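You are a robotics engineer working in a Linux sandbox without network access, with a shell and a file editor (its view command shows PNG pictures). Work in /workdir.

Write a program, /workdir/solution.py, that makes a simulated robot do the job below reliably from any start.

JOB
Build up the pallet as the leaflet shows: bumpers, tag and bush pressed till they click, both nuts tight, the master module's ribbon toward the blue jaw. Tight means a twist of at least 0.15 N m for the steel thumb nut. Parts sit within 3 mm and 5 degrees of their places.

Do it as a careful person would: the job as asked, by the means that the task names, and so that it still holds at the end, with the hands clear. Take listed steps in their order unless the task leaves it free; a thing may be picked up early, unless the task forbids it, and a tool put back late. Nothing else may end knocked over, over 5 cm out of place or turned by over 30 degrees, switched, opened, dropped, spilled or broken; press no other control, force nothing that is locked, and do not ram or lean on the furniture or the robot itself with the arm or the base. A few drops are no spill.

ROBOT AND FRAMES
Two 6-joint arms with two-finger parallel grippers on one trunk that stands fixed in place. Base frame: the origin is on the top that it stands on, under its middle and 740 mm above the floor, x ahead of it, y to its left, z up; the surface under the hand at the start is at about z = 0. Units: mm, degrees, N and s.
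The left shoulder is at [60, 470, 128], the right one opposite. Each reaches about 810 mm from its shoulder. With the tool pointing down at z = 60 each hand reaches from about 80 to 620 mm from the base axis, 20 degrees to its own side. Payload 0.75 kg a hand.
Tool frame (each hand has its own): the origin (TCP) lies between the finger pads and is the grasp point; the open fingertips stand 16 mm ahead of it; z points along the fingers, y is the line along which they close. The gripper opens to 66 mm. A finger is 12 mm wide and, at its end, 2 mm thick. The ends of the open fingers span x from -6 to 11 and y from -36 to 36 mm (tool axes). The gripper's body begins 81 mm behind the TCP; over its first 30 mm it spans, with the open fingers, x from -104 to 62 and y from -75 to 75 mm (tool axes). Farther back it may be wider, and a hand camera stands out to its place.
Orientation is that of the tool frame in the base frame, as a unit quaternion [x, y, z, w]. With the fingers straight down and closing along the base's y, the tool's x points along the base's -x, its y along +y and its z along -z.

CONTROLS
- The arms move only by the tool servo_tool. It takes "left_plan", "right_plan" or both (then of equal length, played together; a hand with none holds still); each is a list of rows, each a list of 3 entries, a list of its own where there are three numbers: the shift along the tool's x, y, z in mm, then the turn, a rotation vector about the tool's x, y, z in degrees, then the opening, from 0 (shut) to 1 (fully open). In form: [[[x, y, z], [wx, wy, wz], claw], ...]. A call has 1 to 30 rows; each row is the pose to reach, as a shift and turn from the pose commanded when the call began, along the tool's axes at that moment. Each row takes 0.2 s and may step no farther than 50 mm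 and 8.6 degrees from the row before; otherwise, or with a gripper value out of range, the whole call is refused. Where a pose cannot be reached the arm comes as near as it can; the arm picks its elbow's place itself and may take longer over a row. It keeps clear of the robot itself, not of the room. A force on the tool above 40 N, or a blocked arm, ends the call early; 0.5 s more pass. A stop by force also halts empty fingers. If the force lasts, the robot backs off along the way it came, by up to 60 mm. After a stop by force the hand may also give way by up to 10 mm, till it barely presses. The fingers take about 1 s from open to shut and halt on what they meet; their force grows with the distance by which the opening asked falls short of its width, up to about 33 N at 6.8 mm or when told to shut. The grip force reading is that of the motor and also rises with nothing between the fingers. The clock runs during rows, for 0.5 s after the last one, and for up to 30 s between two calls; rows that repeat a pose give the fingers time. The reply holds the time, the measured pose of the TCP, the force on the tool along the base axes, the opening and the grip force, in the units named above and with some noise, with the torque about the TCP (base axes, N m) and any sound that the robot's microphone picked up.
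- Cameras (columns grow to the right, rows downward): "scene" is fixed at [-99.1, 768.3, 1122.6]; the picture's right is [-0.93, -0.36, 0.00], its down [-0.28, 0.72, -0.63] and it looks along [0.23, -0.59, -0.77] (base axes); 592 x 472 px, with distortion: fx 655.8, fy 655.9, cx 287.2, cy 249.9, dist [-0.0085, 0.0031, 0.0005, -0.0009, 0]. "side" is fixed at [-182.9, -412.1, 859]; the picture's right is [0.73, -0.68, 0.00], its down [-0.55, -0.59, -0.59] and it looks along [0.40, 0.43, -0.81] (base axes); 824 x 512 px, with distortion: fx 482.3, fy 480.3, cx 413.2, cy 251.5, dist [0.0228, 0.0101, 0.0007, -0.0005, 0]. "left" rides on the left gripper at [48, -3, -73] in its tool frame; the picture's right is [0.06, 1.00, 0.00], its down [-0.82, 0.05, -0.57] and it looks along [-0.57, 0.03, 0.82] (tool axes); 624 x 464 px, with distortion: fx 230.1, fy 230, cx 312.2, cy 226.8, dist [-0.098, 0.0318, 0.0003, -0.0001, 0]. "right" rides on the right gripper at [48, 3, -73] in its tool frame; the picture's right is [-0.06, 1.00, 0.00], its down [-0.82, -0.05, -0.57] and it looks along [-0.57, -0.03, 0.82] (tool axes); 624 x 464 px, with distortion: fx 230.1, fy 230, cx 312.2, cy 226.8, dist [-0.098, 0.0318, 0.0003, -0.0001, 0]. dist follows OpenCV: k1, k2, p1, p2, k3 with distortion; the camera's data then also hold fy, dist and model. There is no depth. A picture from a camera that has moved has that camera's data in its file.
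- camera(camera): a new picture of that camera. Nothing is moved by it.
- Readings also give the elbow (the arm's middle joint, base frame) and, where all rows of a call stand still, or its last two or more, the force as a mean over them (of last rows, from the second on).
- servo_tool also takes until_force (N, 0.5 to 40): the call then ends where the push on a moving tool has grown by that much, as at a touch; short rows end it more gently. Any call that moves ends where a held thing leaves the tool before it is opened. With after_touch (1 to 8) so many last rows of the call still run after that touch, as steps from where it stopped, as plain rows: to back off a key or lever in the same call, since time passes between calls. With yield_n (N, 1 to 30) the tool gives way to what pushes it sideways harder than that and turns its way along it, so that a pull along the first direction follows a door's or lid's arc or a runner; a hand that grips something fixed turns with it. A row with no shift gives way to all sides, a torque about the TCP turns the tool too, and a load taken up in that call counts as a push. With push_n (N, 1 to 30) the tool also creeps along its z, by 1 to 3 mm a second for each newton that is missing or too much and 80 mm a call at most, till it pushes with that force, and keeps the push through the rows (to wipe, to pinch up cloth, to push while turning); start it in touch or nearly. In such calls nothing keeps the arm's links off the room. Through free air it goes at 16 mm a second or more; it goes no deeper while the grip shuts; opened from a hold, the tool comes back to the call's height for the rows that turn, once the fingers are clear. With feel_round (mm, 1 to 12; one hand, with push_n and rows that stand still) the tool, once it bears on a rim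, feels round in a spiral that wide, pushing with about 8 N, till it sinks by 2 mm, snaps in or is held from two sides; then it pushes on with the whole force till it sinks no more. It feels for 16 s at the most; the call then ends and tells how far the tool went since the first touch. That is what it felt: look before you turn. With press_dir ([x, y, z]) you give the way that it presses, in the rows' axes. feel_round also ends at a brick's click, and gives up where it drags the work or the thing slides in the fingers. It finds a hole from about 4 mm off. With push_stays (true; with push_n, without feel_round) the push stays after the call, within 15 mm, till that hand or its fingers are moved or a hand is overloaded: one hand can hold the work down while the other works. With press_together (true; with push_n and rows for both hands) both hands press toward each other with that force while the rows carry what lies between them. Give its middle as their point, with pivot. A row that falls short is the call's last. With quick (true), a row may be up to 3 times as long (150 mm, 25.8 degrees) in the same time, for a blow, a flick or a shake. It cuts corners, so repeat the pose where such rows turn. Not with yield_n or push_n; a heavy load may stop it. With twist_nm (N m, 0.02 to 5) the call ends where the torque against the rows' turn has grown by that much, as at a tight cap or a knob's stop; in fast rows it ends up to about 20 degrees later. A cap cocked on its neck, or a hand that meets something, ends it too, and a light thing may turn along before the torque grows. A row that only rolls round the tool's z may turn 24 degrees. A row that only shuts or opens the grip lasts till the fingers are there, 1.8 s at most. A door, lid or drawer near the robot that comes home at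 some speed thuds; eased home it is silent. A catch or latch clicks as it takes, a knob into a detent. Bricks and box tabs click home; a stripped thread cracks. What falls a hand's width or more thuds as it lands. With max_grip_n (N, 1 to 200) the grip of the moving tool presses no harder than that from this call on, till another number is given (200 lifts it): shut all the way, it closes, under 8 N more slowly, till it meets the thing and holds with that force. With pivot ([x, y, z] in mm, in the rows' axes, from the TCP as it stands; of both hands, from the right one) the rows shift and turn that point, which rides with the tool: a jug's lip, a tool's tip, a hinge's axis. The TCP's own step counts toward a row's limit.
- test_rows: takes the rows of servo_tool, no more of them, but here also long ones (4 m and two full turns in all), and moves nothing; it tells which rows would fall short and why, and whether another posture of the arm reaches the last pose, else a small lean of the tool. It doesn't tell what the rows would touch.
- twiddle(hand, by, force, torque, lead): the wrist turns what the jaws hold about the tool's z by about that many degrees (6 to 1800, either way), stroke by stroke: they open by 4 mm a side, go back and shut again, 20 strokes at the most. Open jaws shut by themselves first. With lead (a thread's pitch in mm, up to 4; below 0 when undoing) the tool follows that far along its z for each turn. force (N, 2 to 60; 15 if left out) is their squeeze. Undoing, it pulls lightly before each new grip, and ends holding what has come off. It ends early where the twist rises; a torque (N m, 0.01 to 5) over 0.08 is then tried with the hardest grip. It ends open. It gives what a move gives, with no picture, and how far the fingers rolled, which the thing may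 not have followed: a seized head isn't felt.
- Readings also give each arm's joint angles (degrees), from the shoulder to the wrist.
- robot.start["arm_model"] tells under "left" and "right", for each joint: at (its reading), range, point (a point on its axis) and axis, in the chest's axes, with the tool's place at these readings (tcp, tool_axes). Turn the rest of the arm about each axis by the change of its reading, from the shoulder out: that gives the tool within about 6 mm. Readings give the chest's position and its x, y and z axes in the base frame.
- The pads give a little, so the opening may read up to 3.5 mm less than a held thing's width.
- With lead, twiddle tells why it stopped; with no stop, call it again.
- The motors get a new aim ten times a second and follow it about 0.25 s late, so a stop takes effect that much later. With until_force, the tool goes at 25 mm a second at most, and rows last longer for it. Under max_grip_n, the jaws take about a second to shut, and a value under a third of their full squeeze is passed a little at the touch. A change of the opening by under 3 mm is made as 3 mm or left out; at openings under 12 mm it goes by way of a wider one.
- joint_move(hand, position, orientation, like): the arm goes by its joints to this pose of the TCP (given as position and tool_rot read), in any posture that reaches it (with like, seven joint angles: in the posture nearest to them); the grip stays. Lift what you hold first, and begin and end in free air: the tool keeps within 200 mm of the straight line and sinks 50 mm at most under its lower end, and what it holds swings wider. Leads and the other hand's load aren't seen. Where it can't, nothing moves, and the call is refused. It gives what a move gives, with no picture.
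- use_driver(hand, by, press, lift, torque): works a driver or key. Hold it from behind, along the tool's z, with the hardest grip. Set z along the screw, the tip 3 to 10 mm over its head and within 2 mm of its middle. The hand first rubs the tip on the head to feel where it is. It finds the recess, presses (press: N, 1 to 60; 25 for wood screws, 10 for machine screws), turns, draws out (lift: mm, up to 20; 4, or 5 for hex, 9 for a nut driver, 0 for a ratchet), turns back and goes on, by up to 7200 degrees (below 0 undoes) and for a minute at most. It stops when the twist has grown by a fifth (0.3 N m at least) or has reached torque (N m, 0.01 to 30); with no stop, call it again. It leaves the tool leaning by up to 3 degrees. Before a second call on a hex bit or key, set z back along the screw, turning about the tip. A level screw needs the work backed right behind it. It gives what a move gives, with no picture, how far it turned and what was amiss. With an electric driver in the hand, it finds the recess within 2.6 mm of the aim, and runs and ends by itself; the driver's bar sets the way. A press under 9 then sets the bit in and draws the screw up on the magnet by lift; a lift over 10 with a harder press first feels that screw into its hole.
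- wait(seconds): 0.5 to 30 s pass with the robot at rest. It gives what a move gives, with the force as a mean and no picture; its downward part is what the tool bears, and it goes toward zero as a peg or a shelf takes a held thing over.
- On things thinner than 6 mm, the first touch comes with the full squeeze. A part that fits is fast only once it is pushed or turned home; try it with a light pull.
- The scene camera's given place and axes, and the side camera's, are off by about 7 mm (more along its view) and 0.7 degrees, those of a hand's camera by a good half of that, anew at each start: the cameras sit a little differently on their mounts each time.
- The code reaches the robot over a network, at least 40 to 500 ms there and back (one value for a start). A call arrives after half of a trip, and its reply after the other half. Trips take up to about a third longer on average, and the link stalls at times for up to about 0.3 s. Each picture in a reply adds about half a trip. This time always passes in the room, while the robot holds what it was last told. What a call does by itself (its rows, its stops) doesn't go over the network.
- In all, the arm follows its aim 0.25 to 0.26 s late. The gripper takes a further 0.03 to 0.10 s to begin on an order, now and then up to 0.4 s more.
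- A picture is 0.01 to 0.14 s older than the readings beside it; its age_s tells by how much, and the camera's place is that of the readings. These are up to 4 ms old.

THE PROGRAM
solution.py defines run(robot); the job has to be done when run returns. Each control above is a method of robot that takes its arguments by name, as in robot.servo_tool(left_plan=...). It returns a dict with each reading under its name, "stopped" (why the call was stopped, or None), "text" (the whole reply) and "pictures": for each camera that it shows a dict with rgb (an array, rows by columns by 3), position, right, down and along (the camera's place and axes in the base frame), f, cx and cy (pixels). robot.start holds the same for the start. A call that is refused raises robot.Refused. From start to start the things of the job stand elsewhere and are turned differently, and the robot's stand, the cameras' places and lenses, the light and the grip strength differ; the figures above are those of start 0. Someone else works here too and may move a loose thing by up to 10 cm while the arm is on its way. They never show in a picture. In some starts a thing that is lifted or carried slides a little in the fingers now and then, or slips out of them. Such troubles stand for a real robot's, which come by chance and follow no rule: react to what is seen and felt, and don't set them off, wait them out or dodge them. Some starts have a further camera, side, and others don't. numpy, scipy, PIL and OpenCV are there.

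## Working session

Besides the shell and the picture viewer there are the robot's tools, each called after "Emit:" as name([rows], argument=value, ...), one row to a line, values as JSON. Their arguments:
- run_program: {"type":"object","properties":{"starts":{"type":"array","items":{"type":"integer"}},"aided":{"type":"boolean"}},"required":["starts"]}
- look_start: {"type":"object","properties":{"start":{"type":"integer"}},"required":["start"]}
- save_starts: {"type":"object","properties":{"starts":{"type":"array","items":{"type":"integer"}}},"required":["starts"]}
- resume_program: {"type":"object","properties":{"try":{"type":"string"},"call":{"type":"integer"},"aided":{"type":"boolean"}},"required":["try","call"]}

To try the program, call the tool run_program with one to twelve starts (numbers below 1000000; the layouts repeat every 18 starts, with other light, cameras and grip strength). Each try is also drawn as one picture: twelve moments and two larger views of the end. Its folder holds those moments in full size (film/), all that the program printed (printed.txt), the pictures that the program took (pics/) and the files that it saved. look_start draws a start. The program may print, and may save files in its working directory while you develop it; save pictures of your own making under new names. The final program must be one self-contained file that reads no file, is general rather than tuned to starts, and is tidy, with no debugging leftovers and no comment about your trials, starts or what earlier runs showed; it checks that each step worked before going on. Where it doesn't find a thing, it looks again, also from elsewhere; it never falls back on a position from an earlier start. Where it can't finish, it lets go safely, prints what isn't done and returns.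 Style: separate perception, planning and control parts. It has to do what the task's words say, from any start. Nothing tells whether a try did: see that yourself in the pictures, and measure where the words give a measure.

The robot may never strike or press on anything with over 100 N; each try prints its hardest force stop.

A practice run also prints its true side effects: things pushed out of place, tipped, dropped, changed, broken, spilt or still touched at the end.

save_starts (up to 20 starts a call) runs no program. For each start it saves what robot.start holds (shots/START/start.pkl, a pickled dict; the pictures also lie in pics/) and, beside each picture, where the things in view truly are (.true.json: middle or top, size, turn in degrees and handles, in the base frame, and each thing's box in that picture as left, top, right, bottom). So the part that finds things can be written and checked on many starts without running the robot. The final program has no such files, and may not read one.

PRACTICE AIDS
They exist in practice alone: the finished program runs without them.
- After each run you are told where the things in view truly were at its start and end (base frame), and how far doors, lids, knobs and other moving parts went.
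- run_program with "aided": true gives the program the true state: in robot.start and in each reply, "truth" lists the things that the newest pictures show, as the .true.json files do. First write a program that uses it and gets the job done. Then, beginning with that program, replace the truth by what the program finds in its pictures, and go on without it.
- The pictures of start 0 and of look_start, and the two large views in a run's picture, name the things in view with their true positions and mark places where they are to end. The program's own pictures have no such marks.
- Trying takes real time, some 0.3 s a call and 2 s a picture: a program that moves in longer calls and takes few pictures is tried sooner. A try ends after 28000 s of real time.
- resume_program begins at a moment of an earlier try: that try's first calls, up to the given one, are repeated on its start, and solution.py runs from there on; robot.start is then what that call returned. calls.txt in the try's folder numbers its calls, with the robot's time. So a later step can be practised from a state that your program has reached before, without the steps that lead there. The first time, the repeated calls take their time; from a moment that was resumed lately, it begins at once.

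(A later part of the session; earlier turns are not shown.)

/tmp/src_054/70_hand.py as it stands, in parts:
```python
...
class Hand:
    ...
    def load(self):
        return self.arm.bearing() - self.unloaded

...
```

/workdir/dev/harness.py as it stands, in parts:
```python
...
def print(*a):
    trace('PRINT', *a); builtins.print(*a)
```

View /workdir/runs/058_start9016/film.png

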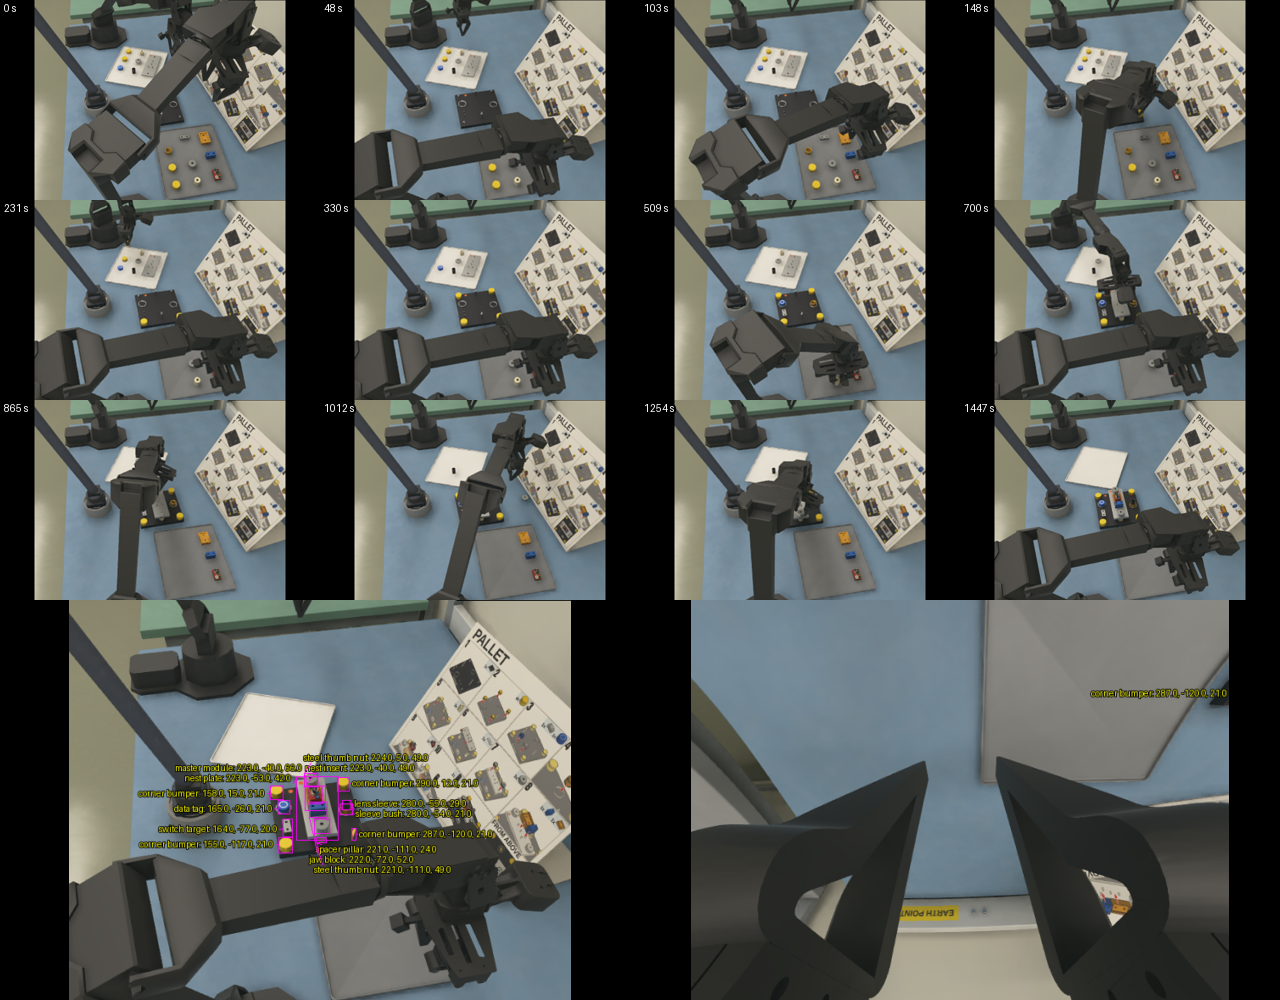

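Emit:
run_program(starts=[300000,300001,300002,300003,300004,300005,300006,300007,300008,300009,300010,300011])

```text
start 300000: the program ran to its end; ended at 1105 s after 741 calls; force stops 0; side effects: none; picture: runs/059_start300000/film.png
truly, at the start (base frame, mm): switch target middle [312.0, -215.0, 10.0], turned -28.0 degrees; spacer pillar middle [243.0, 369.0, 14.0], turned -85.0 degrees; spacer pillar middle [235.0, -361.0, 14.0], turned -118.0 degrees; nest plate middle [312.0, 305.0, 13.0], turned -85.0 degrees; nest insert middle [364.0, -259.0, 11.0], turned -118.0 degrees; jaw block middle [332.0, -321.0, 15.0], turned -118.0 degrees; master module middle [301.0, -381.0, 18.0], turned 62.0 degrees; lens sleeve middle [254.0, 240.0, 16.0], turned -85.0 degrees; corner bumper middle [179.0, 364.0, 11.0], turned -85.0 degrees; corner bumper middle [178.0, -331.0, 11.0], turned -118.0 degrees; corner bumper middle [183.0, 306.0, 11.0], turned -85.0 degrees; corner bumper middle [205.0, -280.0, 11.0], turned -118.0 degrees; steel thumb nut middle [248.0, 309.0, 12.0], turned -85.0 degrees; steel thumb nut middle [263.0, -308.0, 12.0], turned -118.0 degrees; data tag middle [189.0, 244.0, 11.0], turned -85.0 degrees; sleeve bush middle [233.0, -225.0, 11.0], turned -118.0 degrees
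truly, at the end (base frame, mm): switch target middle [214.0, -23.0, 20.0], turned -88.0 degrees; spacer pillar middle [270.0, 63.0, 24.0], turned -82.0 degrees; spacer pillar middle [273.0, -53.0, 24.0], turned -115.0 degrees; nest plate middle [271.0, 5.0, 42.0], turned -88.0 degrees; nest insert middle [271.0, 18.0, 49.0], turned -88.0 degrees; jaw block middle [272.0, -14.0, 52.0], turned -88.0 degrees; master module middle [271.0, 18.0, 66.0], turned -88.0 degrees; lens sleeve middle [330.0, 6.0, 29.0], turned -83.0 degrees; corner bumper middle [203.0, 69.0, 21.0], turned 112.0 degrees; corner bumper middle [339.0, -59.0, 21.0], turned 170.0 degrees; corner bumper middle [335.0, 73.0, 21.0], turned -83.0 degrees; corner bumper middle [208.0, -63.0, 21.0], turned -101.0 degrees; steel thumb nut middle [269.0, 63.0, 49.0], turned -96.0 degrees; steel thumb nut middle [273.0, -53.0, 49.0], turned -140.0 degrees; data tag middle [212.0, 29.0, 21.0], turned -83.0 degrees; sleeve bush middle [329.0, 7.0, 21.0], turned -116.0 degrees
The pallet is built up.

start 300001: the program ran to its end; ended at 1261 s after 750 calls; force stops 0; side effects: none; picture: runs/059_start300001/film.png
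truly, at the start (base frame, mm): switch target middle [154.0, -146.0, 10.0], turned 0.0 degrees; spacer pillar middle [240.0, 345.0, 14.0], turned -77.0 degrees; spacer pillar middle [154.0, -311.0, 14.0], turned -90.0 degrees; nest plate middle [317.0, 291.0, 13.0], turned -77.0 degrees; nest insert middle [221.0, -160.0, 11.0], turned -90.0 degrees; jaw block middle [221.0, -230.0, 15.0], turned -90.0 degrees; master module middle [221.0, -297.0, 18.0], turned 90.0 degrees; lens sleeve middle [269.0, 219.0, 16.0], turned -77.0 degrees; corner bumper middle [177.0, 331.0, 11.0], turned -77.0 degrees; corner bumper middle [89.0, -311.0, 11.0], turned -90.0 degrees; corner bumper middle [189.0, 275.0, 11.0], turned -77.0 degrees; corner bumper middle [89.0, -253.0, 11.0], turned -90.0 degrees; steel thumb nut middle [253.0, 287.0, 12.0], turned -77.0 degrees; steel thumb nut middle [154.0, -251.0, 12.0], turned -90.0 degrees; data tag middle [203.0, 214.0, 11.0], turned -77.0 degrees; sleeve bush middle [89.0, -191.0, 11.0], turned -90.0 degrees
truly, at the end (base frame, mm): switch target middle [163.0, -29.0, 20.0], turned -92.0 degrees; spacer pillar middle [225.0, 53.0, 24.0], turned -79.0 degrees; spacer pillar middle [220.0, -62.0, 24.0], turned 178.0 degrees; nest plate middle [223.0, -5.0, 42.0], turned -92.0 degrees; nest insert middle [223.0, 8.0, 49.0], turned -92.0 degrees; jaw block middle [223.0, -24.0, 52.0], turned -91.0 degrees; master module middle [222.0, 8.0, 66.0], turned -92.0 degrees; lens sleeve middle [280.0, -6.0, 29.0], turned -79.0 degrees; corner bumper middle [286.0, -72.0, 21.0], turned -35.0 degrees; corner bumper middle [158.0, 64.0, 21.0], turned -63.0 degrees; corner bumper middle [290.0, 60.0, 21.0], turned -79.0 degrees; corner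 bumper middle [154.0, -68.0, 21.0], turned -92.0 degrees; steel thumb nut middle [224.0, 54.0, 49.0], turned -103.0 degrees; steel thumb nut middle [221.0, -62.0, 49.0], turned -175.0 degrees; data tag middle [165.0, 23.0, 21.0], turned -95.0 degrees; sleeve bush middle [280.0, -6.0, 21.0], turned -95.0 degrees
Trying again: the steel thumb nut slipped out of the fingers
The pallet is built up.

start 300002: the program ran to its end; ended at 1276 s after 872 calls; force stops 0; side effects: none; picture: runs/059_start300002/film.png
truly, at the start (base frame, mm): switch target middle [255.0, -123.0, 10.0], turned -31.0 degrees; spacer pillar middle [277.0, 466.0, 14.0], turned -97.0 degrees; spacer pillar middle [171.0, -265.0, 14.0], turned -121.0 degrees; nest plate middle [330.0, 389.0, 13.0], turned -97.0 degrees; nest insert middle [305.0, -170.0, 11.0], turned -121.0 degrees; jaw block middle [269.0, -230.0, 15.0], turned -121.0 degrees; master module middle [235.0, -288.0, 18.0], turned 59.0 degrees; lens sleeve middle [260.0, 337.0, 16.0], turned -97.0 degrees; corner bumper middle [212.0, 474.0, 11.0], turned -97.0 degrees; corner bumper middle [115.0, -232.0, 11.0], turned -121.0 degrees; corner bumper middle [205.0, 417.0, 11.0], turned -97.0 degrees; corner bumper middle [145.0, -182.0, 11.0], turned -121.0 degrees; steel thumb nut middle [269.0, 406.0, 12.0], turned -97.0 degrees; steel thumb nut middle [202.0, -213.0, 12.0], turned -121.0 degrees; data tag middle [197.0, 355.0, 11.0], turned -97.0 degrees; sleeve bush middle [176.0, -129.0, 11.0], turned -121.0 degrees
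truly, at the end (base frame, mm): switch target middle [214.0, 83.0, 20.0], turned -91.0 degrees; spacer pillar middle [273.0, 165.0, 24.0], turned -99.0 degrees; spacer pillar middle [271.0, 49.0, 24.0], turned -121.0 degrees; nest plate middle [272.0, 107.0, 42.0], turned -91.0 degrees; nest insert middle [273.0, 119.0, 49.0], turned 89.0 degrees; jaw block middle [273.0, 88.0, 52.0], turned 89.0 degrees; master module middle [273.0, 119.0, 66.0], turned -91.0 degrees; lens sleeve middle [330.0, 106.0, 29.0], turned -99.0 degrees; corner bumper middle [339.0, 173.0, 21.0], turned -53.0 degrees; corner bumper middle [207.0, 174.0, 21.0], turned -31.0 degrees; corner bumper middle [337.0, 41.0, 21.0], turned -128.0 degrees; corner bumper middle [205.0, 42.0, 21.0], turned -104.0 degrees; steel thumb nut middle [273.0, 165.0, 49.0], turned -121.0 degrees; steel thumb nut middle [271.0, 50.0, 49.0], turned -147.0 degrees; data tag middle [215.0, 134.0, 21.0], turned 142.0 degrees; sleeve bush middle [330.0, 107.0, 21.0], turned -106.0 degrees
The pallet is built up.

start 300003: the program ran to its end; ended at 661 s after 451 calls; force stops 0; side effects: none; picture: runs/059_start300003/film.png
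truly, at the start (base frame, mm): switch target middle [249.0, -308.0, 10.0], turned 19.0 degrees; spacer pillar middle [197.0, 246.0, 14.0], turned -69.0 degrees; spacer pillar middle [301.0, -465.0, 14.0], turned -71.0 degrees; nest plate middle [281.0, 203.0, 13.0], turned -69.0 degrees; nest insert middle [317.0, -301.0, 11.0], turned -71.0 degrees; jaw block middle [339.0, -368.0, 15.0], turned -71.0 degrees; master module middle [361.0, -431.0, 18.0], turned 109.0 degrees; lens sleeve middle [244.0, 125.0, 16.0], turned -69.0 degrees; corner bumper middle [136.0, 223.0, 11.0], turned -69.0 degrees; corner bumper middle [240.0, -485.0, 11.0], turned -71.0 degrees; corner bumper middle [157.0, 169.0, 11.0], turned -69.0 degrees; corner bumper middle [221.0, -430.0, 11.0], turned -71.0 degrees; steel thumb nut middle [219.0, 190.0, 12.0], turned -69.0 degrees; steel thumb nut middle [282.0, -408.0, 12.0], turned -71.0 degrees; data tag middle [179.0, 111.0, 11.0], turned -69.0 degrees; sleeve bush middle [201.0, -372.0, 11.0], turned -71.0 degrees
truly, at the end (base frame, mm): switch target middle [218.0, -125.0, 20.0], turned -90.0 degrees; spacer pillar middle [276.0, -42.0, 24.0], turned -68.0 degrees; spacer pillar middle [276.0, -157.0, 24.0], turned -73.0 degrees; nest plate middle [86.0, -128.0, 9.0], turned -101.0 degrees; nest insert middle [317.0, -301.0, 11.0], turned -71.0 degrees; jaw block middle [339.0, -368.0, 15.0], turned -71.0 degrees; master module middle [361.0, -431.0, 18.0], turned 109.0 degrees; lens sleeve middle [244.0, 125.0, 16.0], turned -69.0 degrees; corner bumper middle [209.0, -165.0, 21.0], turned -99.0 degrees; corner bumper middle [341.0, -166.0, 21.0], turned -72.0 degrees; corner bumper middle [342.0, -34.0, 21.0], turned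 -84.0 degrees; corner bumper middle [210.0, -33.0, 21.0], turned 32.0 degrees; steel thumb nut middle [219.0, 190.0, 12.0], turned -69.0 degrees; steel thumb nut middle [282.0, -408.0, 12.0], turned -71.0 degrees; data tag middle [218.0, -73.0, 21.0], turned -70.0 degrees; sleeve bush middle [333.0, -100.0, 21.0], turned -87.0 degrees
Trying again: the nest plate slipped out of the fingers
Trying again: the nest plate isn't where it was seen
Trying again: no hand gets at the nest plate
Trying again: no hand gets at the nest plate
Trying again: no hand gets at the nest plate
Trying again: no hand gets at the nest plate
Trying again: no hand gets at the nest plate
Trying again: no hand gets at the nest plate
Trying again: no hand gets at the nest plate
Trying again: no hand gets at the nest plate
Trying again: no hand gets at the nest plate
Trying again: no hand gets at the nest plate
Giving up: too many setbacks
Not done: nest plate at (0, 0), steel thumb nut at (-58, 0), steel thumb nut at (58, 0), nest insert at (-11.75, 0), jaw block at (19.25, 0), master module at (-11.75, 0), lens sleeve at (0, 58)

start 300004: the program ran to its end; ended at 1153 s after 826 calls; force stops 0; side effects: none; picture: runs/059_start300004/film.png
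truly, at the start (base frame, mm): switch target middle [286.0, -202.0, 10.0], turned -2.0 degrees; spacer pillar middle [216.0, 290.0, 14.0], turned -115.0 degrees; spacer pillar middle [281.0, -367.0, 14.0], turned -92.0 degrees; nest plate middle [244.0, 200.0, 13.0], turned -115.0 degrees; nest insert middle [352.0, -218.0, 11.0], turned -92.0 degrees; jaw block middle [351.0, -288.0, 15.0], turned -92.0 degrees; master module middle [349.0, -355.0, 18.0], turned 88.0 degrees; lens sleeve middle [161.0, 172.0, 16.0], turned -115.0 degrees; corner bumper middle [157.0, 317.0, 11.0], turned -115.0 degrees; corner bumper middle [216.0, -365.0, 11.0], turned -92.0 degrees; corner bumper middle [132.0, 265.0, 11.0], turned -115.0 degrees; corner bumper middle [218.0, -307.0, 11.0], turned -92.0 degrees; steel thumb nut middle [191.0, 236.0, 12.0], turned -115.0 degrees; steel thumb nut middle [283.0, -307.0, 12.0], turned -92.0 degrees; data tag middle [106.0, 208.0, 11.0], turned -115.0 degrees; sleeve bush middle [220.0, -245.0, 11.0], turned -92.0 degrees
truly, at the end (base frame, mm): switch target middle [161.0, -81.0, 20.0], turned -92.0 degrees; spacer pillar middle [218.0, -115.0, 24.0], turned -1.0 degrees; spacer pillar middle [221.0, 2.0, 24.0], turned -94.0 degrees; nest plate middle [220.0, -57.0, 42.0], turned -92.0 degrees; nest insert middle [220.0, -45.0, 49.0], turned -91.0 degrees; jaw block middle [219.0, -76.0, 52.0], turned -92.0 degrees; master module middle [220.0, -45.0, 66.0], turned -91.0 degrees; lens sleeve middle [277.0, -59.0, 29.0], turned -115.0 degrees; corner bumper middle [287.0, 8.0, 21.0], turned -42.0 degrees; corner bumper middle [284.0, -124.0, 21.0], turned -124.0 degrees; corner bumper middle [156.0, 11.0, 21.0], turned -147.0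 degrees; corner bumper middle [152.0, -121.0, 21.0], turned -62.0 degrees; steel thumb nut middle [218.0, -115.0, 49.0], turned -7.0 degrees; steel thumb nut middle [221.0, 1.0, 49.0], turned -118.0 degrees; data tag middle [162.0, -29.0, 21.0], turned -117.0 degrees; sleeve bush middle [278.0, -58.0, 21.0], turned -95.0 degrees
The pallet is built up.

start 300005: the program ran to its end; ended at 1222 s after 781 calls; force stops 0; side effects: none; picture: runs/059_start300005/film.png
truly, at the start (base frame, mm): switch target middle [152.0, -156.0, 10.0], turned 20.0 degrees; spacer pillar middle [324.0, 420.0, 14.0], turned -118.0 degrees; spacer pillar middle [208.0, -311.0, 14.0], turned -70.0 degrees; nest plate middle [346.0, 328.0, 13.0], turned -118.0 degrees; nest insert middle [220.0, -148.0, 11.0], turned -70.0 degrees; jaw block middle [244.0, -213.0, 15.0], turned -70.0 degrees; master module middle [267.0, -276.0, 18.0], turned 110.0 degrees; lens sleeve middle [262.0, 305.0, 16.0], turned -118.0 degrees; corner bumper middle [267.0, 451.0, 11.0], turned -118.0 degrees; corner bumper middle [147.0, -334.0, 11.0], turned -70.0 degrees; corner bumper middle [239.0, 400.0, 11.0], turned -118.0 degrees; corner bumper middle [128.0, -279.0, 11.0], turned -70.0 degrees; steel thumb nut middle [296.0, 367.0, 12.0], turned -118.0 degrees; steel thumb nut middle [188.0, -255.0, 12.0], turned -70.0 degrees; data tag middle [210.0, 345.0, 11.0], turned -118.0 degrees; sleeve bush middle [106.0, -221.0, 11.0], turned -70.0 degrees
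truly, at the end (base frame, mm): switch target middle [215.0, 28.0, 20.0], turned 91.0 degrees; spacer pillar middle [273.0, -4.0, 24.0], turned -69.0 degrees; nest plate middle [273.0, 54.0, 42.0], turned -89.0 degrees; nest insert middle [273.0, 66.0, 49.0], turned -89.0 degrees; jaw block middle [273.0, 35.0, 52.0], turned -89.0 degrees; master module middle [273.0, 66.0, 66.0], turned -89.0 degrees; lens sleeve middle [330.0, 55.0, 29.0], turned -118.0 degrees; corner bumper middle [207.0, -13.0, 21.0], turned -119.0 degrees; corner bumper middle [339.0, -11.0, 21.0], turned -158.0 degrees; corner bumper middle [337.0, 121.0, 21.0], turned -118.0 degrees; corner bumper middle [205.0, 119.0, 21.0], turned 23.0 degrees; steel thumb nut middle [272.0, 112.0, 49.0], turned -143.0 degrees; steel thumb nut middle [273.0, -4.0, 49.0], turned -96.0 degrees; data tag middle [214.0, 79.0, 21.0], turned 139.0 degrees; sleeve bush middle [330.0, 55.0, 21.0], turned 15.0 degrees; white kit tray middle [288.0, 343.0, 4.0], turned -118.0 degrees
Trying again: the corner bumper isn't where it was seen
The pallet is built up.

start 300006: the program ran to its end; ended at 1037 s after 676 calls; force stops 0; side effects: none; picture: runs/059_start300006/film.png
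truly, at the start (base frame, mm): switch target middle [201.0, -188.0, 10.0], turned 17.0 degrees; spacer pillar middle [269.0, 376.0, 14.0], turned -70.0 degrees; spacer pillar middle [249.0, -346.0, 14.0], turned -73.0 degrees; nest plate middle [352.0, 331.0, 13.0], turned -70.0 degrees; nest insert middle [269.0, -183.0, 11.0], turned -73.0 degrees; jaw block middle [290.0, -249.0, 15.0], turned -73.0 degrees; master module middle [310.0, -313.0, 18.0], turned 107.0 degrees; lens sleeve middle [313.0, 254.0, 16.0], turned -70.0 degrees; corner bumper middle [208.0, 354.0, 11.0], turned -70.0 degrees; corner bumper middle [187.0, -365.0, 11.0], turned -73.0 degrees; corner bumper middle [228.0, 299.0, 11.0], turned -70.0 degrees; corner bumper middle [170.0, -309.0, 11.0], turned -73.0 degrees; steel thumb nut middle [289.0, 320.0, 12.0], turned -70.0 degrees; steel thumb nut middle [232.0, -288.0, 12.0], turned -73.0 degrees; data tag middle [249.0, 241.0, 11.0], turned -70.0 degrees; sleeve bush middle [152.0, -250.0, 11.0], turned -73.0 degrees
truly, at the end (base frame, mm): switch target middle [216.0, -23.0, 20.0], turned 91.0 degrees; spacer pillar middle [273.0, 62.0, 24.0], turned -73.0 degrees; spacer pillar middle [274.0, -54.0, 24.0], turned -74.0 degrees; nest plate middle [274.0, 5.0, 42.0], turned -89.0 degrees; nest insert middle [274.0, 17.0, 49.0], turned -89.0 degrees; jaw block middle [274.0, -15.0, 52.0], turned -89.0 degrees; master module middle [274.0, 18.0, 66.0], turned -89.0 degrees; lens sleeve middle [331.0, 5.0, 29.0], turned -71.0 degrees; corner bumper middle [339.0, 71.0, 21.0], turned -25.0 degrees; corner bumper middle [340.0, -61.0, 21.0], turned -147.0 degrees; corner bumper middle [207.0, 69.0, 21.0], turned -104.0 degrees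; corner bumper middle [208.0, -63.0, 21.0], turned 17.0 degrees; steel thumb nut middle [273.0, 62.0, 49.0], turned -97.0 degrees; steel thumb nut middle [274.0, -54.0, 49.0], turned -100.0 degrees; data tag middle [215.0, 30.0, 21.0], turned -86.0 degrees; sleeve bush middle [331.0, 5.0, 21.0], turned -74.0 degrees
The pallet is built up.

start 300007: the program ran to its end; ended at 1228 s after 818 calls; force stops 0; side effects: none; picture: runs/059_start300007/film.png
truly, at the start (base frame, mm): switch target middle [217.0, -113.0, 10.0], turned 13.0 degrees; spacer pillar middle [289.0, 414.0, 14.0], turned -92.0 degrees; spacer pillar middle [253.0, -274.0, 14.0], turned -77.0 degrees; nest plate middle [350.0, 342.0, 13.0], turned -92.0 degrees; nest insert middle [286.0, -113.0, 11.0], turned -77.0 degrees; jaw block middle [301.0, -182.0, 15.0], turned -77.0 degrees; master module middle [316.0, -247.0, 18.0], turned 103.0 degrees; lens sleeve middle [285.0, 284.0, 16.0], turned -92.0 degrees; corner bumper middle [224.0, 416.0, 11.0], turned -92.0 degrees; corner bumper middle [190.0, -288.0, 11.0], turned -77.0 degrees; corner bumper middle [222.0, 358.0, 11.0], turned -92.0 degrees; corner bumper middle [177.0, -232.0, 11.0], turned -77.0 degrees; steel thumb nut middle [287.0, 354.0, 12.0], turned -92.0 degrees; steel thumb nut middle [240.0, -216.0, 12.0], turned -77.0 degrees; data tag middle [220.0, 296.0, 11.0], turned -92.0 degrees; sleeve bush middle [164.0, -171.0, 11.0], turned -77.0 degrees
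truly, at the end (base frame, mm): switch target middle [213.0, 77.0, 20.0], turned 91.0 degrees; spacer pillar middle [269.0, 162.0, 24.0], turned -92.0 degrees; spacer pillar middle [271.0, 46.0, 24.0], turned -78.0 degrees; nest plate middle [270.0, 104.0, 42.0], turned -89.0 degrees; nest insert middle [270.0, 115.0, 49.0], turned -89.0 degrees; jaw block middle [271.0, 84.0, 52.0], turned -89.0 degrees; master module middle [270.0, 115.0, 66.0], turned -88.0 degrees; lens sleeve middle [328.0, 105.0, 29.0], turned -91.0 degrees; corner bumper middle [337.0, 40.0, 21.0], turned -91.0 degrees; corner bumper middle [202.0, 169.0, 21.0], turned -136.0 degrees; corner bumper middle [206.0, 37.0, 21.0], turned -121.0 degrees; corner bumper middle [334.0, 172.0, 21.0], turned -62.0 degrees; steel thumb nut middle [269.0, 162.0, 49.0], turned -115.0 degrees; steel thumb nut middle [271.0, 46.0, 49.0], turned -96.0 degrees; data tag middle [211.0, 129.0, 21.0], turned -105.0 degrees; sleeve bush middle [328.0, 106.0, 21.0], turned -134.0 degrees
The pallet is built up.

start 300008: the program ran to its end; ended at 1187 s after 876 calls; force stops 0; side effects: none; picture: runs/059_start300008/film.png
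truly, at the start (base frame, mm): switch target middle [249.0, -205.0, 10.0], turned 6.0 degrees; spacer pillar middle [165.0, 294.0, 14.0], turned -68.0 degrees; spacer pillar middle [267.0, -369.0, 14.0], turned -84.0 degrees; nest plate middle [250.0, 253.0, 13.0], turned -68.0 degrees; nest insert middle [317.0, -213.0, 11.0], turned -84.0 degrees; jaw block middle [325.0, -282.0, 15.0], turned -84.0 degrees; master module middle [333.0, -349.0, 18.0], turned 96.0 degrees; lens sleeve middle [214.0, 174.0, 16.0], turned -68.0 degrees; corner bumper middle [105.0, 270.0, 11.0], turned -68.0 degrees; corner bumper middle [203.0, -377.0, 11.0], turned -84.0 degrees; corner bumper middle [127.0, 216.0, 11.0], turned -68.0 degrees; corner bumper middle [196.0, -319.0, 11.0], turned -84.0 degrees; steel thumb nut middle [188.0, 239.0, 12.0], turned -68.0 degrees; steel thumb nut middle [261.0, -310.0, 12.0], turned -84.0 degrees; data tag middle [150.0, 159.0, 11.0], turned -68.0 degrees; sleeve bush middle [189.0, -257.0, 11.0], turned -84.0 degrees
truly, at the end (base frame, mm): switch target middle [165.0, -78.0, 20.0], turned 89.0 degrees; spacer pillar middle [223.0, -110.0, 24.0], turned 110.0 degrees; spacer pillar middle [224.0, 5.0, 24.0], turned -82.0 degrees; nest plate middle [223.0, -53.0, 42.0], turned -90.0 degrees; nest insert middle [224.0, -40.0, 49.0], turned -90.0 degrees; jaw block middle [224.0, -72.0, 52.0], turned -90.0 degrees; master module middle [224.0, -39.0, 66.0], turned -90.0 degrees; lens sleeve middle [282.0, -53.0, 29.0], turned -69.0 degrees; corner bumper middle [158.0, 14.0, 21.0], turned -83.0 degrees; corner bumper middle [290.0, 13.0, 21.0], turned -84.0 degrees; corner bumper middle [289.0, -119.0, 21.0], turned 95.0 degrees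; corner bumper middle [157.0, -118.0, 21.0], turned -55.0 degrees; steel thumb nut middle [223.0, -110.0, 49.0], turned 103.0 degrees; steel thumb nut middle [224.0, 6.0, 49.0], turned -106.0 degrees; data tag middle [165.0, -26.0, 21.0], turned -68.0 degrees; sleeve bush middle [281.0, -53.0, 21.0], turned -80.0 degrees
Trying again: the steel thumb nut isn't where it was seen
The pallet is built up.

start 300009: the program ran to its end; ended at 1185 s after 835 calls; force stops 0; side effects: none; picture: runs/059_start300009/film.png
truly, at the start (base frame, mm): switch target middle [239.0, -94.0, 10.0], turned 7.0 degrees; spacer pillar middle [331.0, 481.0, 14.0], turned -102.0 degrees; spacer pillar middle [257.0, -258.0, 14.0], turned -83.0 degrees; nest plate middle [379.0, 400.0, 13.0], turned -102.0 degrees; nest insert middle [307.0, -101.0, 11.0], turned -83.0 degrees; jaw block middle [315.0, -171.0, 15.0], turned -83.0 degrees; master module middle [323.0, -238.0, 18.0], turned 97.0 degrees; lens sleeve middle [305.0, 354.0, 16.0], turned -102.0 degrees; corner bumper middle [268.0, 494.0, 11.0], turned -102.0 degrees; corner bumper middle [193.0, -266.0, 11.0], turned -83.0 degrees; corner bumper middle [256.0, 437.0, 11.0], turned -102.0 degrees; corner bumper middle [186.0, -208.0, 11.0], turned -83.0 degrees; steel thumb nut middle [319.0, 422.0, 12.0], turned -102.0 degrees; steel thumb nut middle [251.0, -199.0, 12.0], turned -83.0 degrees; data tag middle [244.0, 377.0, 11.0], turned -102.0 degrees; sleeve bush middle [179.0, -146.0, 11.0], turned -83.0 degrees
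truly, at the end (base frame, mm): switch target middle [211.0, 80.0, 20.0], turned 88.0 degrees; spacer pillar middle [271.0, 162.0, 24.0], turned -105.0 degrees; spacer pillar middle [267.0, 46.0, 24.0], turned -90.0 degrees; nest plate middle [269.0, 104.0, 42.0], turned -92.0 degrees; nest insert middle [269.0, 116.0, 49.0], turned 88.0 degrees; jaw block middle [269.0, 85.0, 52.0], turned -92.0 degrees; master module middle [270.0, 116.0, 66.0], turned -92.0 degrees; lens sleeve middle [327.0, 102.0, 29.0], turned -104.0 degrees; corner bumper middle [206.0, 172.0, 21.0], turned -104.0 degrees; corner bumper middle [333.0, 36.0, 21.0], turned -89.0 degrees; corner bumper middle [201.0, 40.0, 21.0], turned -104.0 degrees; corner bumper middle [337.0, 168.0, 21.0], turned 4.0 degrees; steel thumb nut middle [271.0, 162.0, 49.0], turned -126.0 degrees; steel thumb nut middle [268.0, 46.0, 49.0], turned -116.0 degrees; data tag middle [212.0, 132.0, 21.0], turned -74.0 degrees; sleeve bush middle [327.0, 102.0, 21.0], turned -71.0 degrees
The pallet is built up.

start 300010: the program ran to its end; ended at 1473 s after 817 calls; force stops 0; side effects: none; picture: runs/059_start300010/film.png
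truly, at the start (base frame, mm): switch target middle [256.0, -320.0, 10.0], turned 8.0 degrees; spacer pillar middle [211.0, 241.0, 14.0], turned -102.0 degrees; spacer pillar middle [280.0, -483.0, 14.0], turned -82.0 degrees; nest plate middle [258.0, 159.0, 13.0], turned -102.0 degrees; nest insert middle [324.0, -325.0, 11.0], turned -82.0 degrees; jaw block middle [334.0, -394.0, 15.0], turned -82.0 degrees; master module middle [344.0, -460.0, 18.0], turned 98.0 degrees; lens sleeve middle [184.0, 114.0, 16.0], turned -102.0 degrees; corner bumper middle [148.0, 255.0, 11.0], turned -102.0 degrees; corner bumper middle [216.0, -492.0, 11.0], turned -82.0 degrees; corner bumper middle [135.0, 198.0, 11.0], turned -102.0 degrees; corner bumper middle [207.0, -435.0, 11.0], turned -82.0 degrees; steel thumb nut middle [198.0, 183.0, 12.0], turned -102.0 degrees; steel thumb nut middle [271.0, -423.0, 12.0], turned -82.0 degrees; data tag middle [122.0, 138.0, 11.0], turned -102.0 degrees; sleeve bush middle [198.0, -374.0, 11.0], turned -82.0 degrees
truly, at the end (base frame, mm): switch target middle [214.0, -126.0, 20.0], turned 89.0 degrees; spacer pillar middle [274.0, -43.0, 24.0], turned -102.0 degrees; spacer pillar middle [272.0, -159.0, 24.0], turned -82.0 degrees; nest plate middle [273.0, -100.0, 42.0], turned -91.0 degrees; nest insert middle [274.0, -87.0, 49.0], turned -91.0 degrees; jaw block middle [273.0, -119.0, 52.0], turned -91.0 degrees; master module middle [275.0, -88.0, 66.0], turned -91.0 degrees; lens sleeve middle [331.0, -101.0, 29.0], turned -117.0 degrees; corner bumper middle [208.0, -33.0, 21.0], turned -119.0 degrees; corner bumper middle [340.0, -36.0, 21.0], turned -66.0 degrees; corner bumper middle [205.0, -165.0, 21.0],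 turned -178.0 degrees; corner bumper middle [337.0, -168.0, 21.0], turned -157.0 degrees; steel thumb nut middle [274.0, -43.0, 49.0], turned -129.0 degrees; steel thumb nut middle [272.0, -158.0, 49.0], turned -105.0 degrees; data tag middle [215.0, -73.0, 21.0], turned -109.0 degrees; sleeve bush middle [331.0, -102.0, 21.0], turned -97.0 degrees
Trying again: the corner bumper isn't where it was seen
The pallet is built up.

start 300011: the program ran to its end; ended at 1084 s after 707 calls; force stops 0; side effects: none; picture: runs/059_start300011/film.png
truly, at the start (base frame, mm): switch target middle [260.0, -208.0, 10.0], turned 23.0 degrees; spacer pillar middle [267.0, 385.0, 14.0], turned -92.0 degrees; spacer pillar middle [324.0, -360.0, 14.0], turned -67.0 degrees; nest plate middle [327.0, 312.0, 13.0], turned -92.0 degrees; nest insert middle [328.0, -196.0, 11.0], turned -67.0 degrees; jaw block middle [355.0, -261.0, 15.0], turned -67.0 degrees; master module middle [381.0, -322.0, 18.0], turned 113.0 degrees; lens sleeve middle [262.0, 255.0, 16.0], turned -92.0 degrees; corner bumper middle [202.0, 387.0, 11.0], turned -92.0 degrees; corner bumper middle [264.0, -386.0, 11.0], turned -67.0 degrees; corner bumper middle [200.0, 329.0, 11.0], turned -92.0 degrees; corner bumper middle [242.0, -332.0, 11.0], turned -67.0 degrees; steel thumb nut middle [265.0, 325.0, 12.0], turned -92.0 degrees; steel thumb nut middle [301.0, -305.0, 12.0], turned -67.0 degrees; data tag middle [197.0, 267.0, 11.0], turned -92.0 degrees; sleeve bush middle [218.0, -275.0, 11.0], turned -67.0 degrees
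truly, at the end (base frame, mm): switch target middle [211.0, -27.0, 20.0], turned 90.0 degrees; spacer pillar middle [270.0, 56.0, 24.0], turned -93.0 degrees; spacer pillar middle [269.0, -59.0, 24.0], turned -69.0 degrees; nest plate middle [270.0, -1.0, 42.0], turned -90.0 degrees; nest insert middle [270.0, 12.0, 49.0], turned -90.0 degrees; jaw block middle [270.0, -19.0, 52.0], turned -90.0 degrees; master module middle [270.0, 12.0, 66.0], turned -90.0 degrees; lens sleeve middle [328.0, -2.0, 29.0], turned -93.0 degrees; corner bumper middle [336.0, 64.0, 21.0], turned -32.0 degrees; corner bumper middle [203.0, -67.0, 21.0], turned -97.0 degrees; corner bumper middle [204.0, 65.0, 21.0], turned 178.0 degrees; corner bumper middle [335.0, -68.0, 21.0], turned -68.0 degrees; steel thumb nut middle [270.0, 57.0, 49.0], turned -117.0 degrees; steel thumb nut middle [269.0, -59.0, 49.0], turned -95.0 degrees; data tag middle [212.0, 25.0, 21.0], turned -107.0 degrees; sleeve bush middle [328.0, -2.0, 21.0], turned -30.0 degrees
Trying again: the sleeve bush isn't where it was seen
The pallet is built up.
```

```bash
cd /workdir; ls runs/059_start300003/pics/*.png | tail -28; python3 - <<'E'
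import glob,os,cv2,json,numpy as np
fs=sorted([f for f in glob.glob('runs/059_start300003/pics/*.png') if not os.path.basename(f).startswith('000_')],key=lambda f:int(os.path.basename(f).split('_')[0]))[-24:]
ims=[]
for f in fs[:12]:
    im=cv2.resize(cv2.imread(f),None,fx=0.6,fy=0.6,interpolation=cv2.INTER_AREA); cv2.putText(im,os.path.basename(f),(4,16),0,0.55,(0,255,255),1); ims.append(im)
cv2.imwrite('/tmp/a.png',np.vstack([np.hstack(ims[i:i+4]) for i in range(0,12,4)]))
E
sed -n 1,200p src/25_parts.py | grep -n "PLATE" ; grep -n "MAST" src/*.py
```

```text
runs/059_start300003/pics/330_right.png
runs/059_start300003/pics/347_right.png
runs/059_start300003/pics/350_right.png
runs/059_start300003/pics/360_right.png
runs/059_start300003/pics/363_right.png
runs/059_start300003/pics/365_right.png
runs/059_start300003/pics/372_right.png
runs/059_start300003/pics/375_right.png
runs/059_start300003/pics/396_right.png
runs/059_start300003/pics/401_left.png
runs/059_start300003/pics/403_left.png
runs/059_start300003/pics/409_left.png
runs/059_start300003/pics/412_left.png
runs/059_start300003/pics/458_left.png
runs/059_start300003/pics/462_left.png
runs/059_start300003/pics/464_left.png
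runs/059_start300003/pics/474_left.png
runs/059_start300003/pics/477_right.png
runs/059_start300003/pics/479_right.png
runs/059_start300003/pics/481_right.png
runs/059_start300003/pics/483_right.png
runs/059_start300003/pics/485_right.png
runs/059_start300003/pics/487_right.png
runs/059_start300003/pics/489_right.png
runs/059_start300003/pics/492_right.png
runs/059_start300003/pics/494_right.png
runs/059_start300003/pics/496_right.png
runs/059_start300003/pics/498_right.png
129:PLATE = Kind("nest plate", plate_shape(),
150:KINDS = (BUMPER, TARGET, TAG, BUSH, PILLAR, PLATE, NUT, JAW, INSERT, MODULE, SLEEVE)
src/20_models.py:37:MAST = Shape().drum(0, 0, 0, 58, 53).drum(0, 0, 58, 900, 36)      # the robot's trunk
src/50_planning.py:105:        mast = min(MAST.clearance(body).min(), MAST.clearance(forearm).min() - 25)
src/50_planning.py:121:        gap = clearance(carry(tool, finger_points(opening)), things + [(MAST, pose())], 170)
```

View /tmp/a.png

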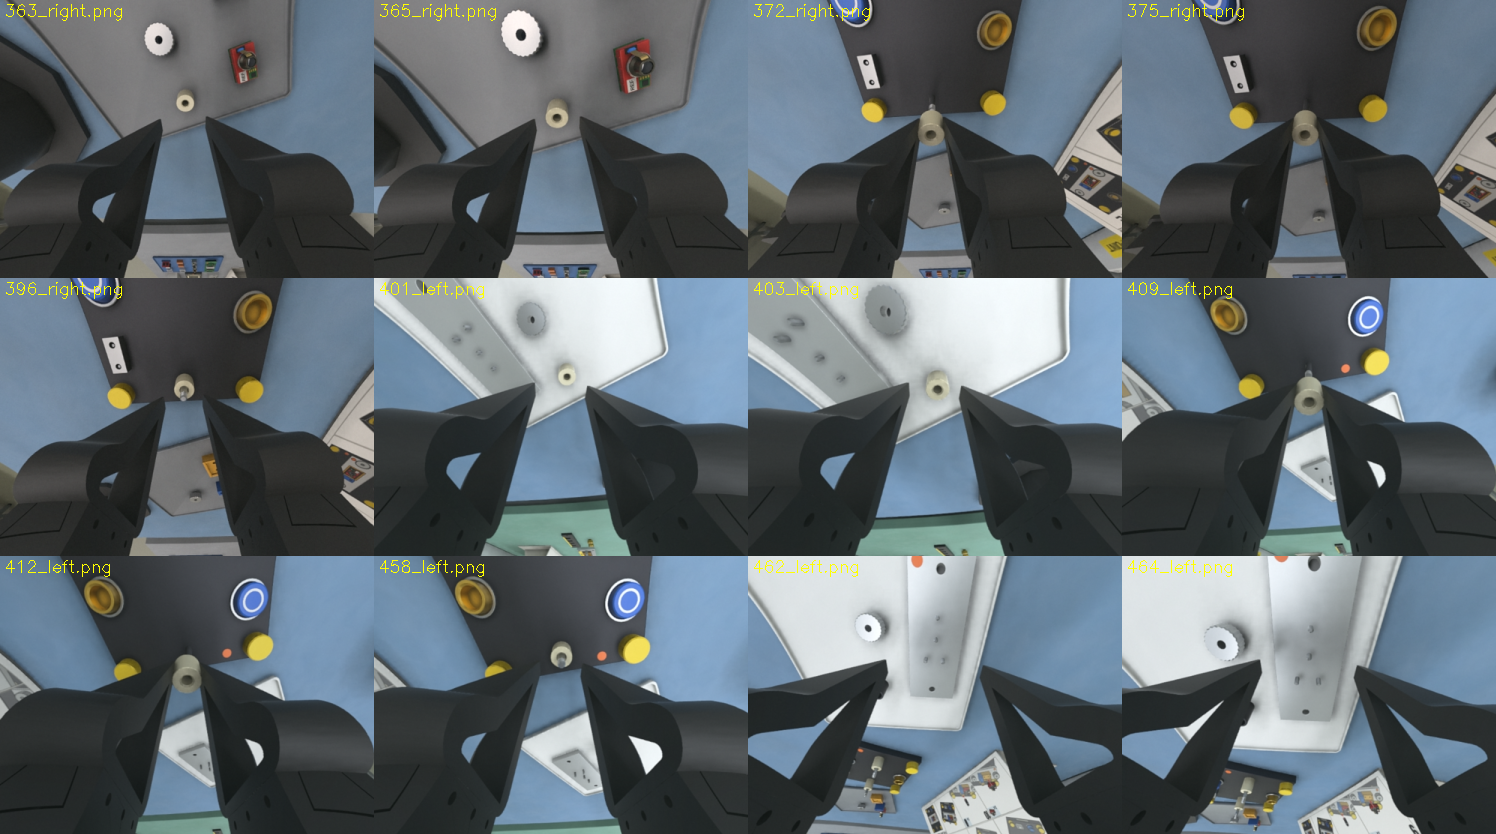

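```bash
cd /workdir; python3 - <<'E'
import glob,os,cv2,json,numpy as np
fs=sorted([f for f in glob.glob('runs/059_start300003/pics/*.png') if not os.path.basename(f).startswith('000_')],key=lambda f:int(os.path.basename(f).split('_')[0]))[-12:]
ims=[]
for f in fs[:6]:
    im=cv2.resize(cv2.imread(f),None,fx=0.75,fy=0.75,interpolation=cv2.INTER_AREA); cv2.putText(im,os.path.basename(f),(4,16),0,0.55,(0,255,255),1); ims.append(im)
    print(f,json.load(open(f[:-3]+'json'))['position'])
cv2.imwrite('/tmp/a.png',np.vstack([np.hstack(ims[i:i+3]) for i in range(0,6,3)]))
E
tail -42 runs/059_start300003/calls.txt | tr '\n' ';'; sed -n 20,200p src/20_models.py
```

```text
runs/059_start300003/pics/474_left.png [92.8, -75.4, 207.5]
runs/059_start300003/pics/477_right.png [130.2, -102.8, 146.5]
runs/059_start300003/pics/479_right.png [94.4, -61.3, 208.7]
runs/059_start300003/pics/481_right.png [96.7, -63.0, 205.0]
runs/059_start300003/pics/483_right.png [97.1, -63.8, 207.1]
runs/059_start300003/pics/485_right.png [97.0, -63.8, 207.2]
410 581.1 s servo_tool;411 583.0 s servo_tool;412 583.1 s camera;413 584.6 s servo_tool;414 590.5 s servo_tool;415 591.8 s servo_tool;416 592.0 s camera;417 594.3 s servo_tool;418 594.5 s camera;419 597.0 s servo_tool;420 597.9 s servo_tool;421 599.7 s servo_tool;422 601.1 s servo_tool;423 604.2 s servo_tool;424 606.2 s servo_tool;425 607.5 s servo_tool;426 612.4 s servo_tool;427 612.5 s camera;428 618.1 s servo_tool;429 622.6 s servo_tool;430 622.8 s camera;431 627.5 s servo_tool;432 627.6 s camera;433 630.6 s servo_tool;434 630.8 s camera;435 633.7 s servo_tool;436 633.9 s camera;437 636.8 s servo_tool;438 637.0 s camera;439 639.9 s servo_tool;440 640.1 s camera;441 643.0 s servo_tool;442 643.2 s camera;443 646.0 s servo_tool;444 646.2 s camera;445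 649.2 s servo_tool;446 649.4 s camera;447 652.3 s servo_tool;448 652.5 s camera;449 655.5 s servo_tool;450 655.7 s camera;451 660.8 s servo_tool;    shape = Shape()
    for side in (1, -1):
        def at(x, y, z):
            return x, side * (opening / 2 + y), z
        shape.line(at(8.35, 2.02, 16), at(15.55, 17.79, -20))
        shape.line(at(8.35, -0.08, 16), at(-1.44, -0.08, 16))
        shape.line(at(-1.44, -0.08, 16), at(-21.62, 5.6, -39))
        shape.hull([at(x, y, 16) for x in (8.35, -1.44) for y in (0, 2)]
                   + [at(x, y, -45) for x in (20.5, -23.8) for y in (6.2, 28.7)])
        shape.hull([at(x, y, -31) for x in (18.5, -20) for y in (4.8, 24)]
                   + [at(x, y, z) for x in (26.5, -35) for y in (6, 42) for z in (-38, -100)])
    return shape


TRAY = 3.0          # between the table's top and the floor of a tray
TRAY_RIM = 14.0
DECK = 14.0         # the pallet's top
MAST = Shape().drum(0, 0, 0, 58, 53).drum(0, 0, 58, 900, 36)      # the robot's trunk


def pallet_shape():
    shape = Shape().block(0, 0, 2, DECK - 0.8, 159.6, 159.6)
    for i in (1, -1):
        for j in (1, -1):
            shape.drum(66 * i, 66 * j, DECK, 22, 4, "").circle(66 * i, 66 * j, 23, 2.9)
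        shape.drum(58 * i, 0, DECK, 43, 3, "").drum(58 * i, 0, 43, 48.5, 3, "side")
        shape.circle(58 * i, 0, 49.3, 2.7)
    for x in (17, 35):
        shape.drum(x, -58, DECK, 21.5, 2, "").circle(x, -58, 23, 1.15)
    shape.drum(-26, -58, DECK, 17.9, 15.3, "top").drum(0, 58, DECK, 17.9, 14.35, "top")
    return shape.circle(-70, -38, DECK + 0.1, 4.5)
```

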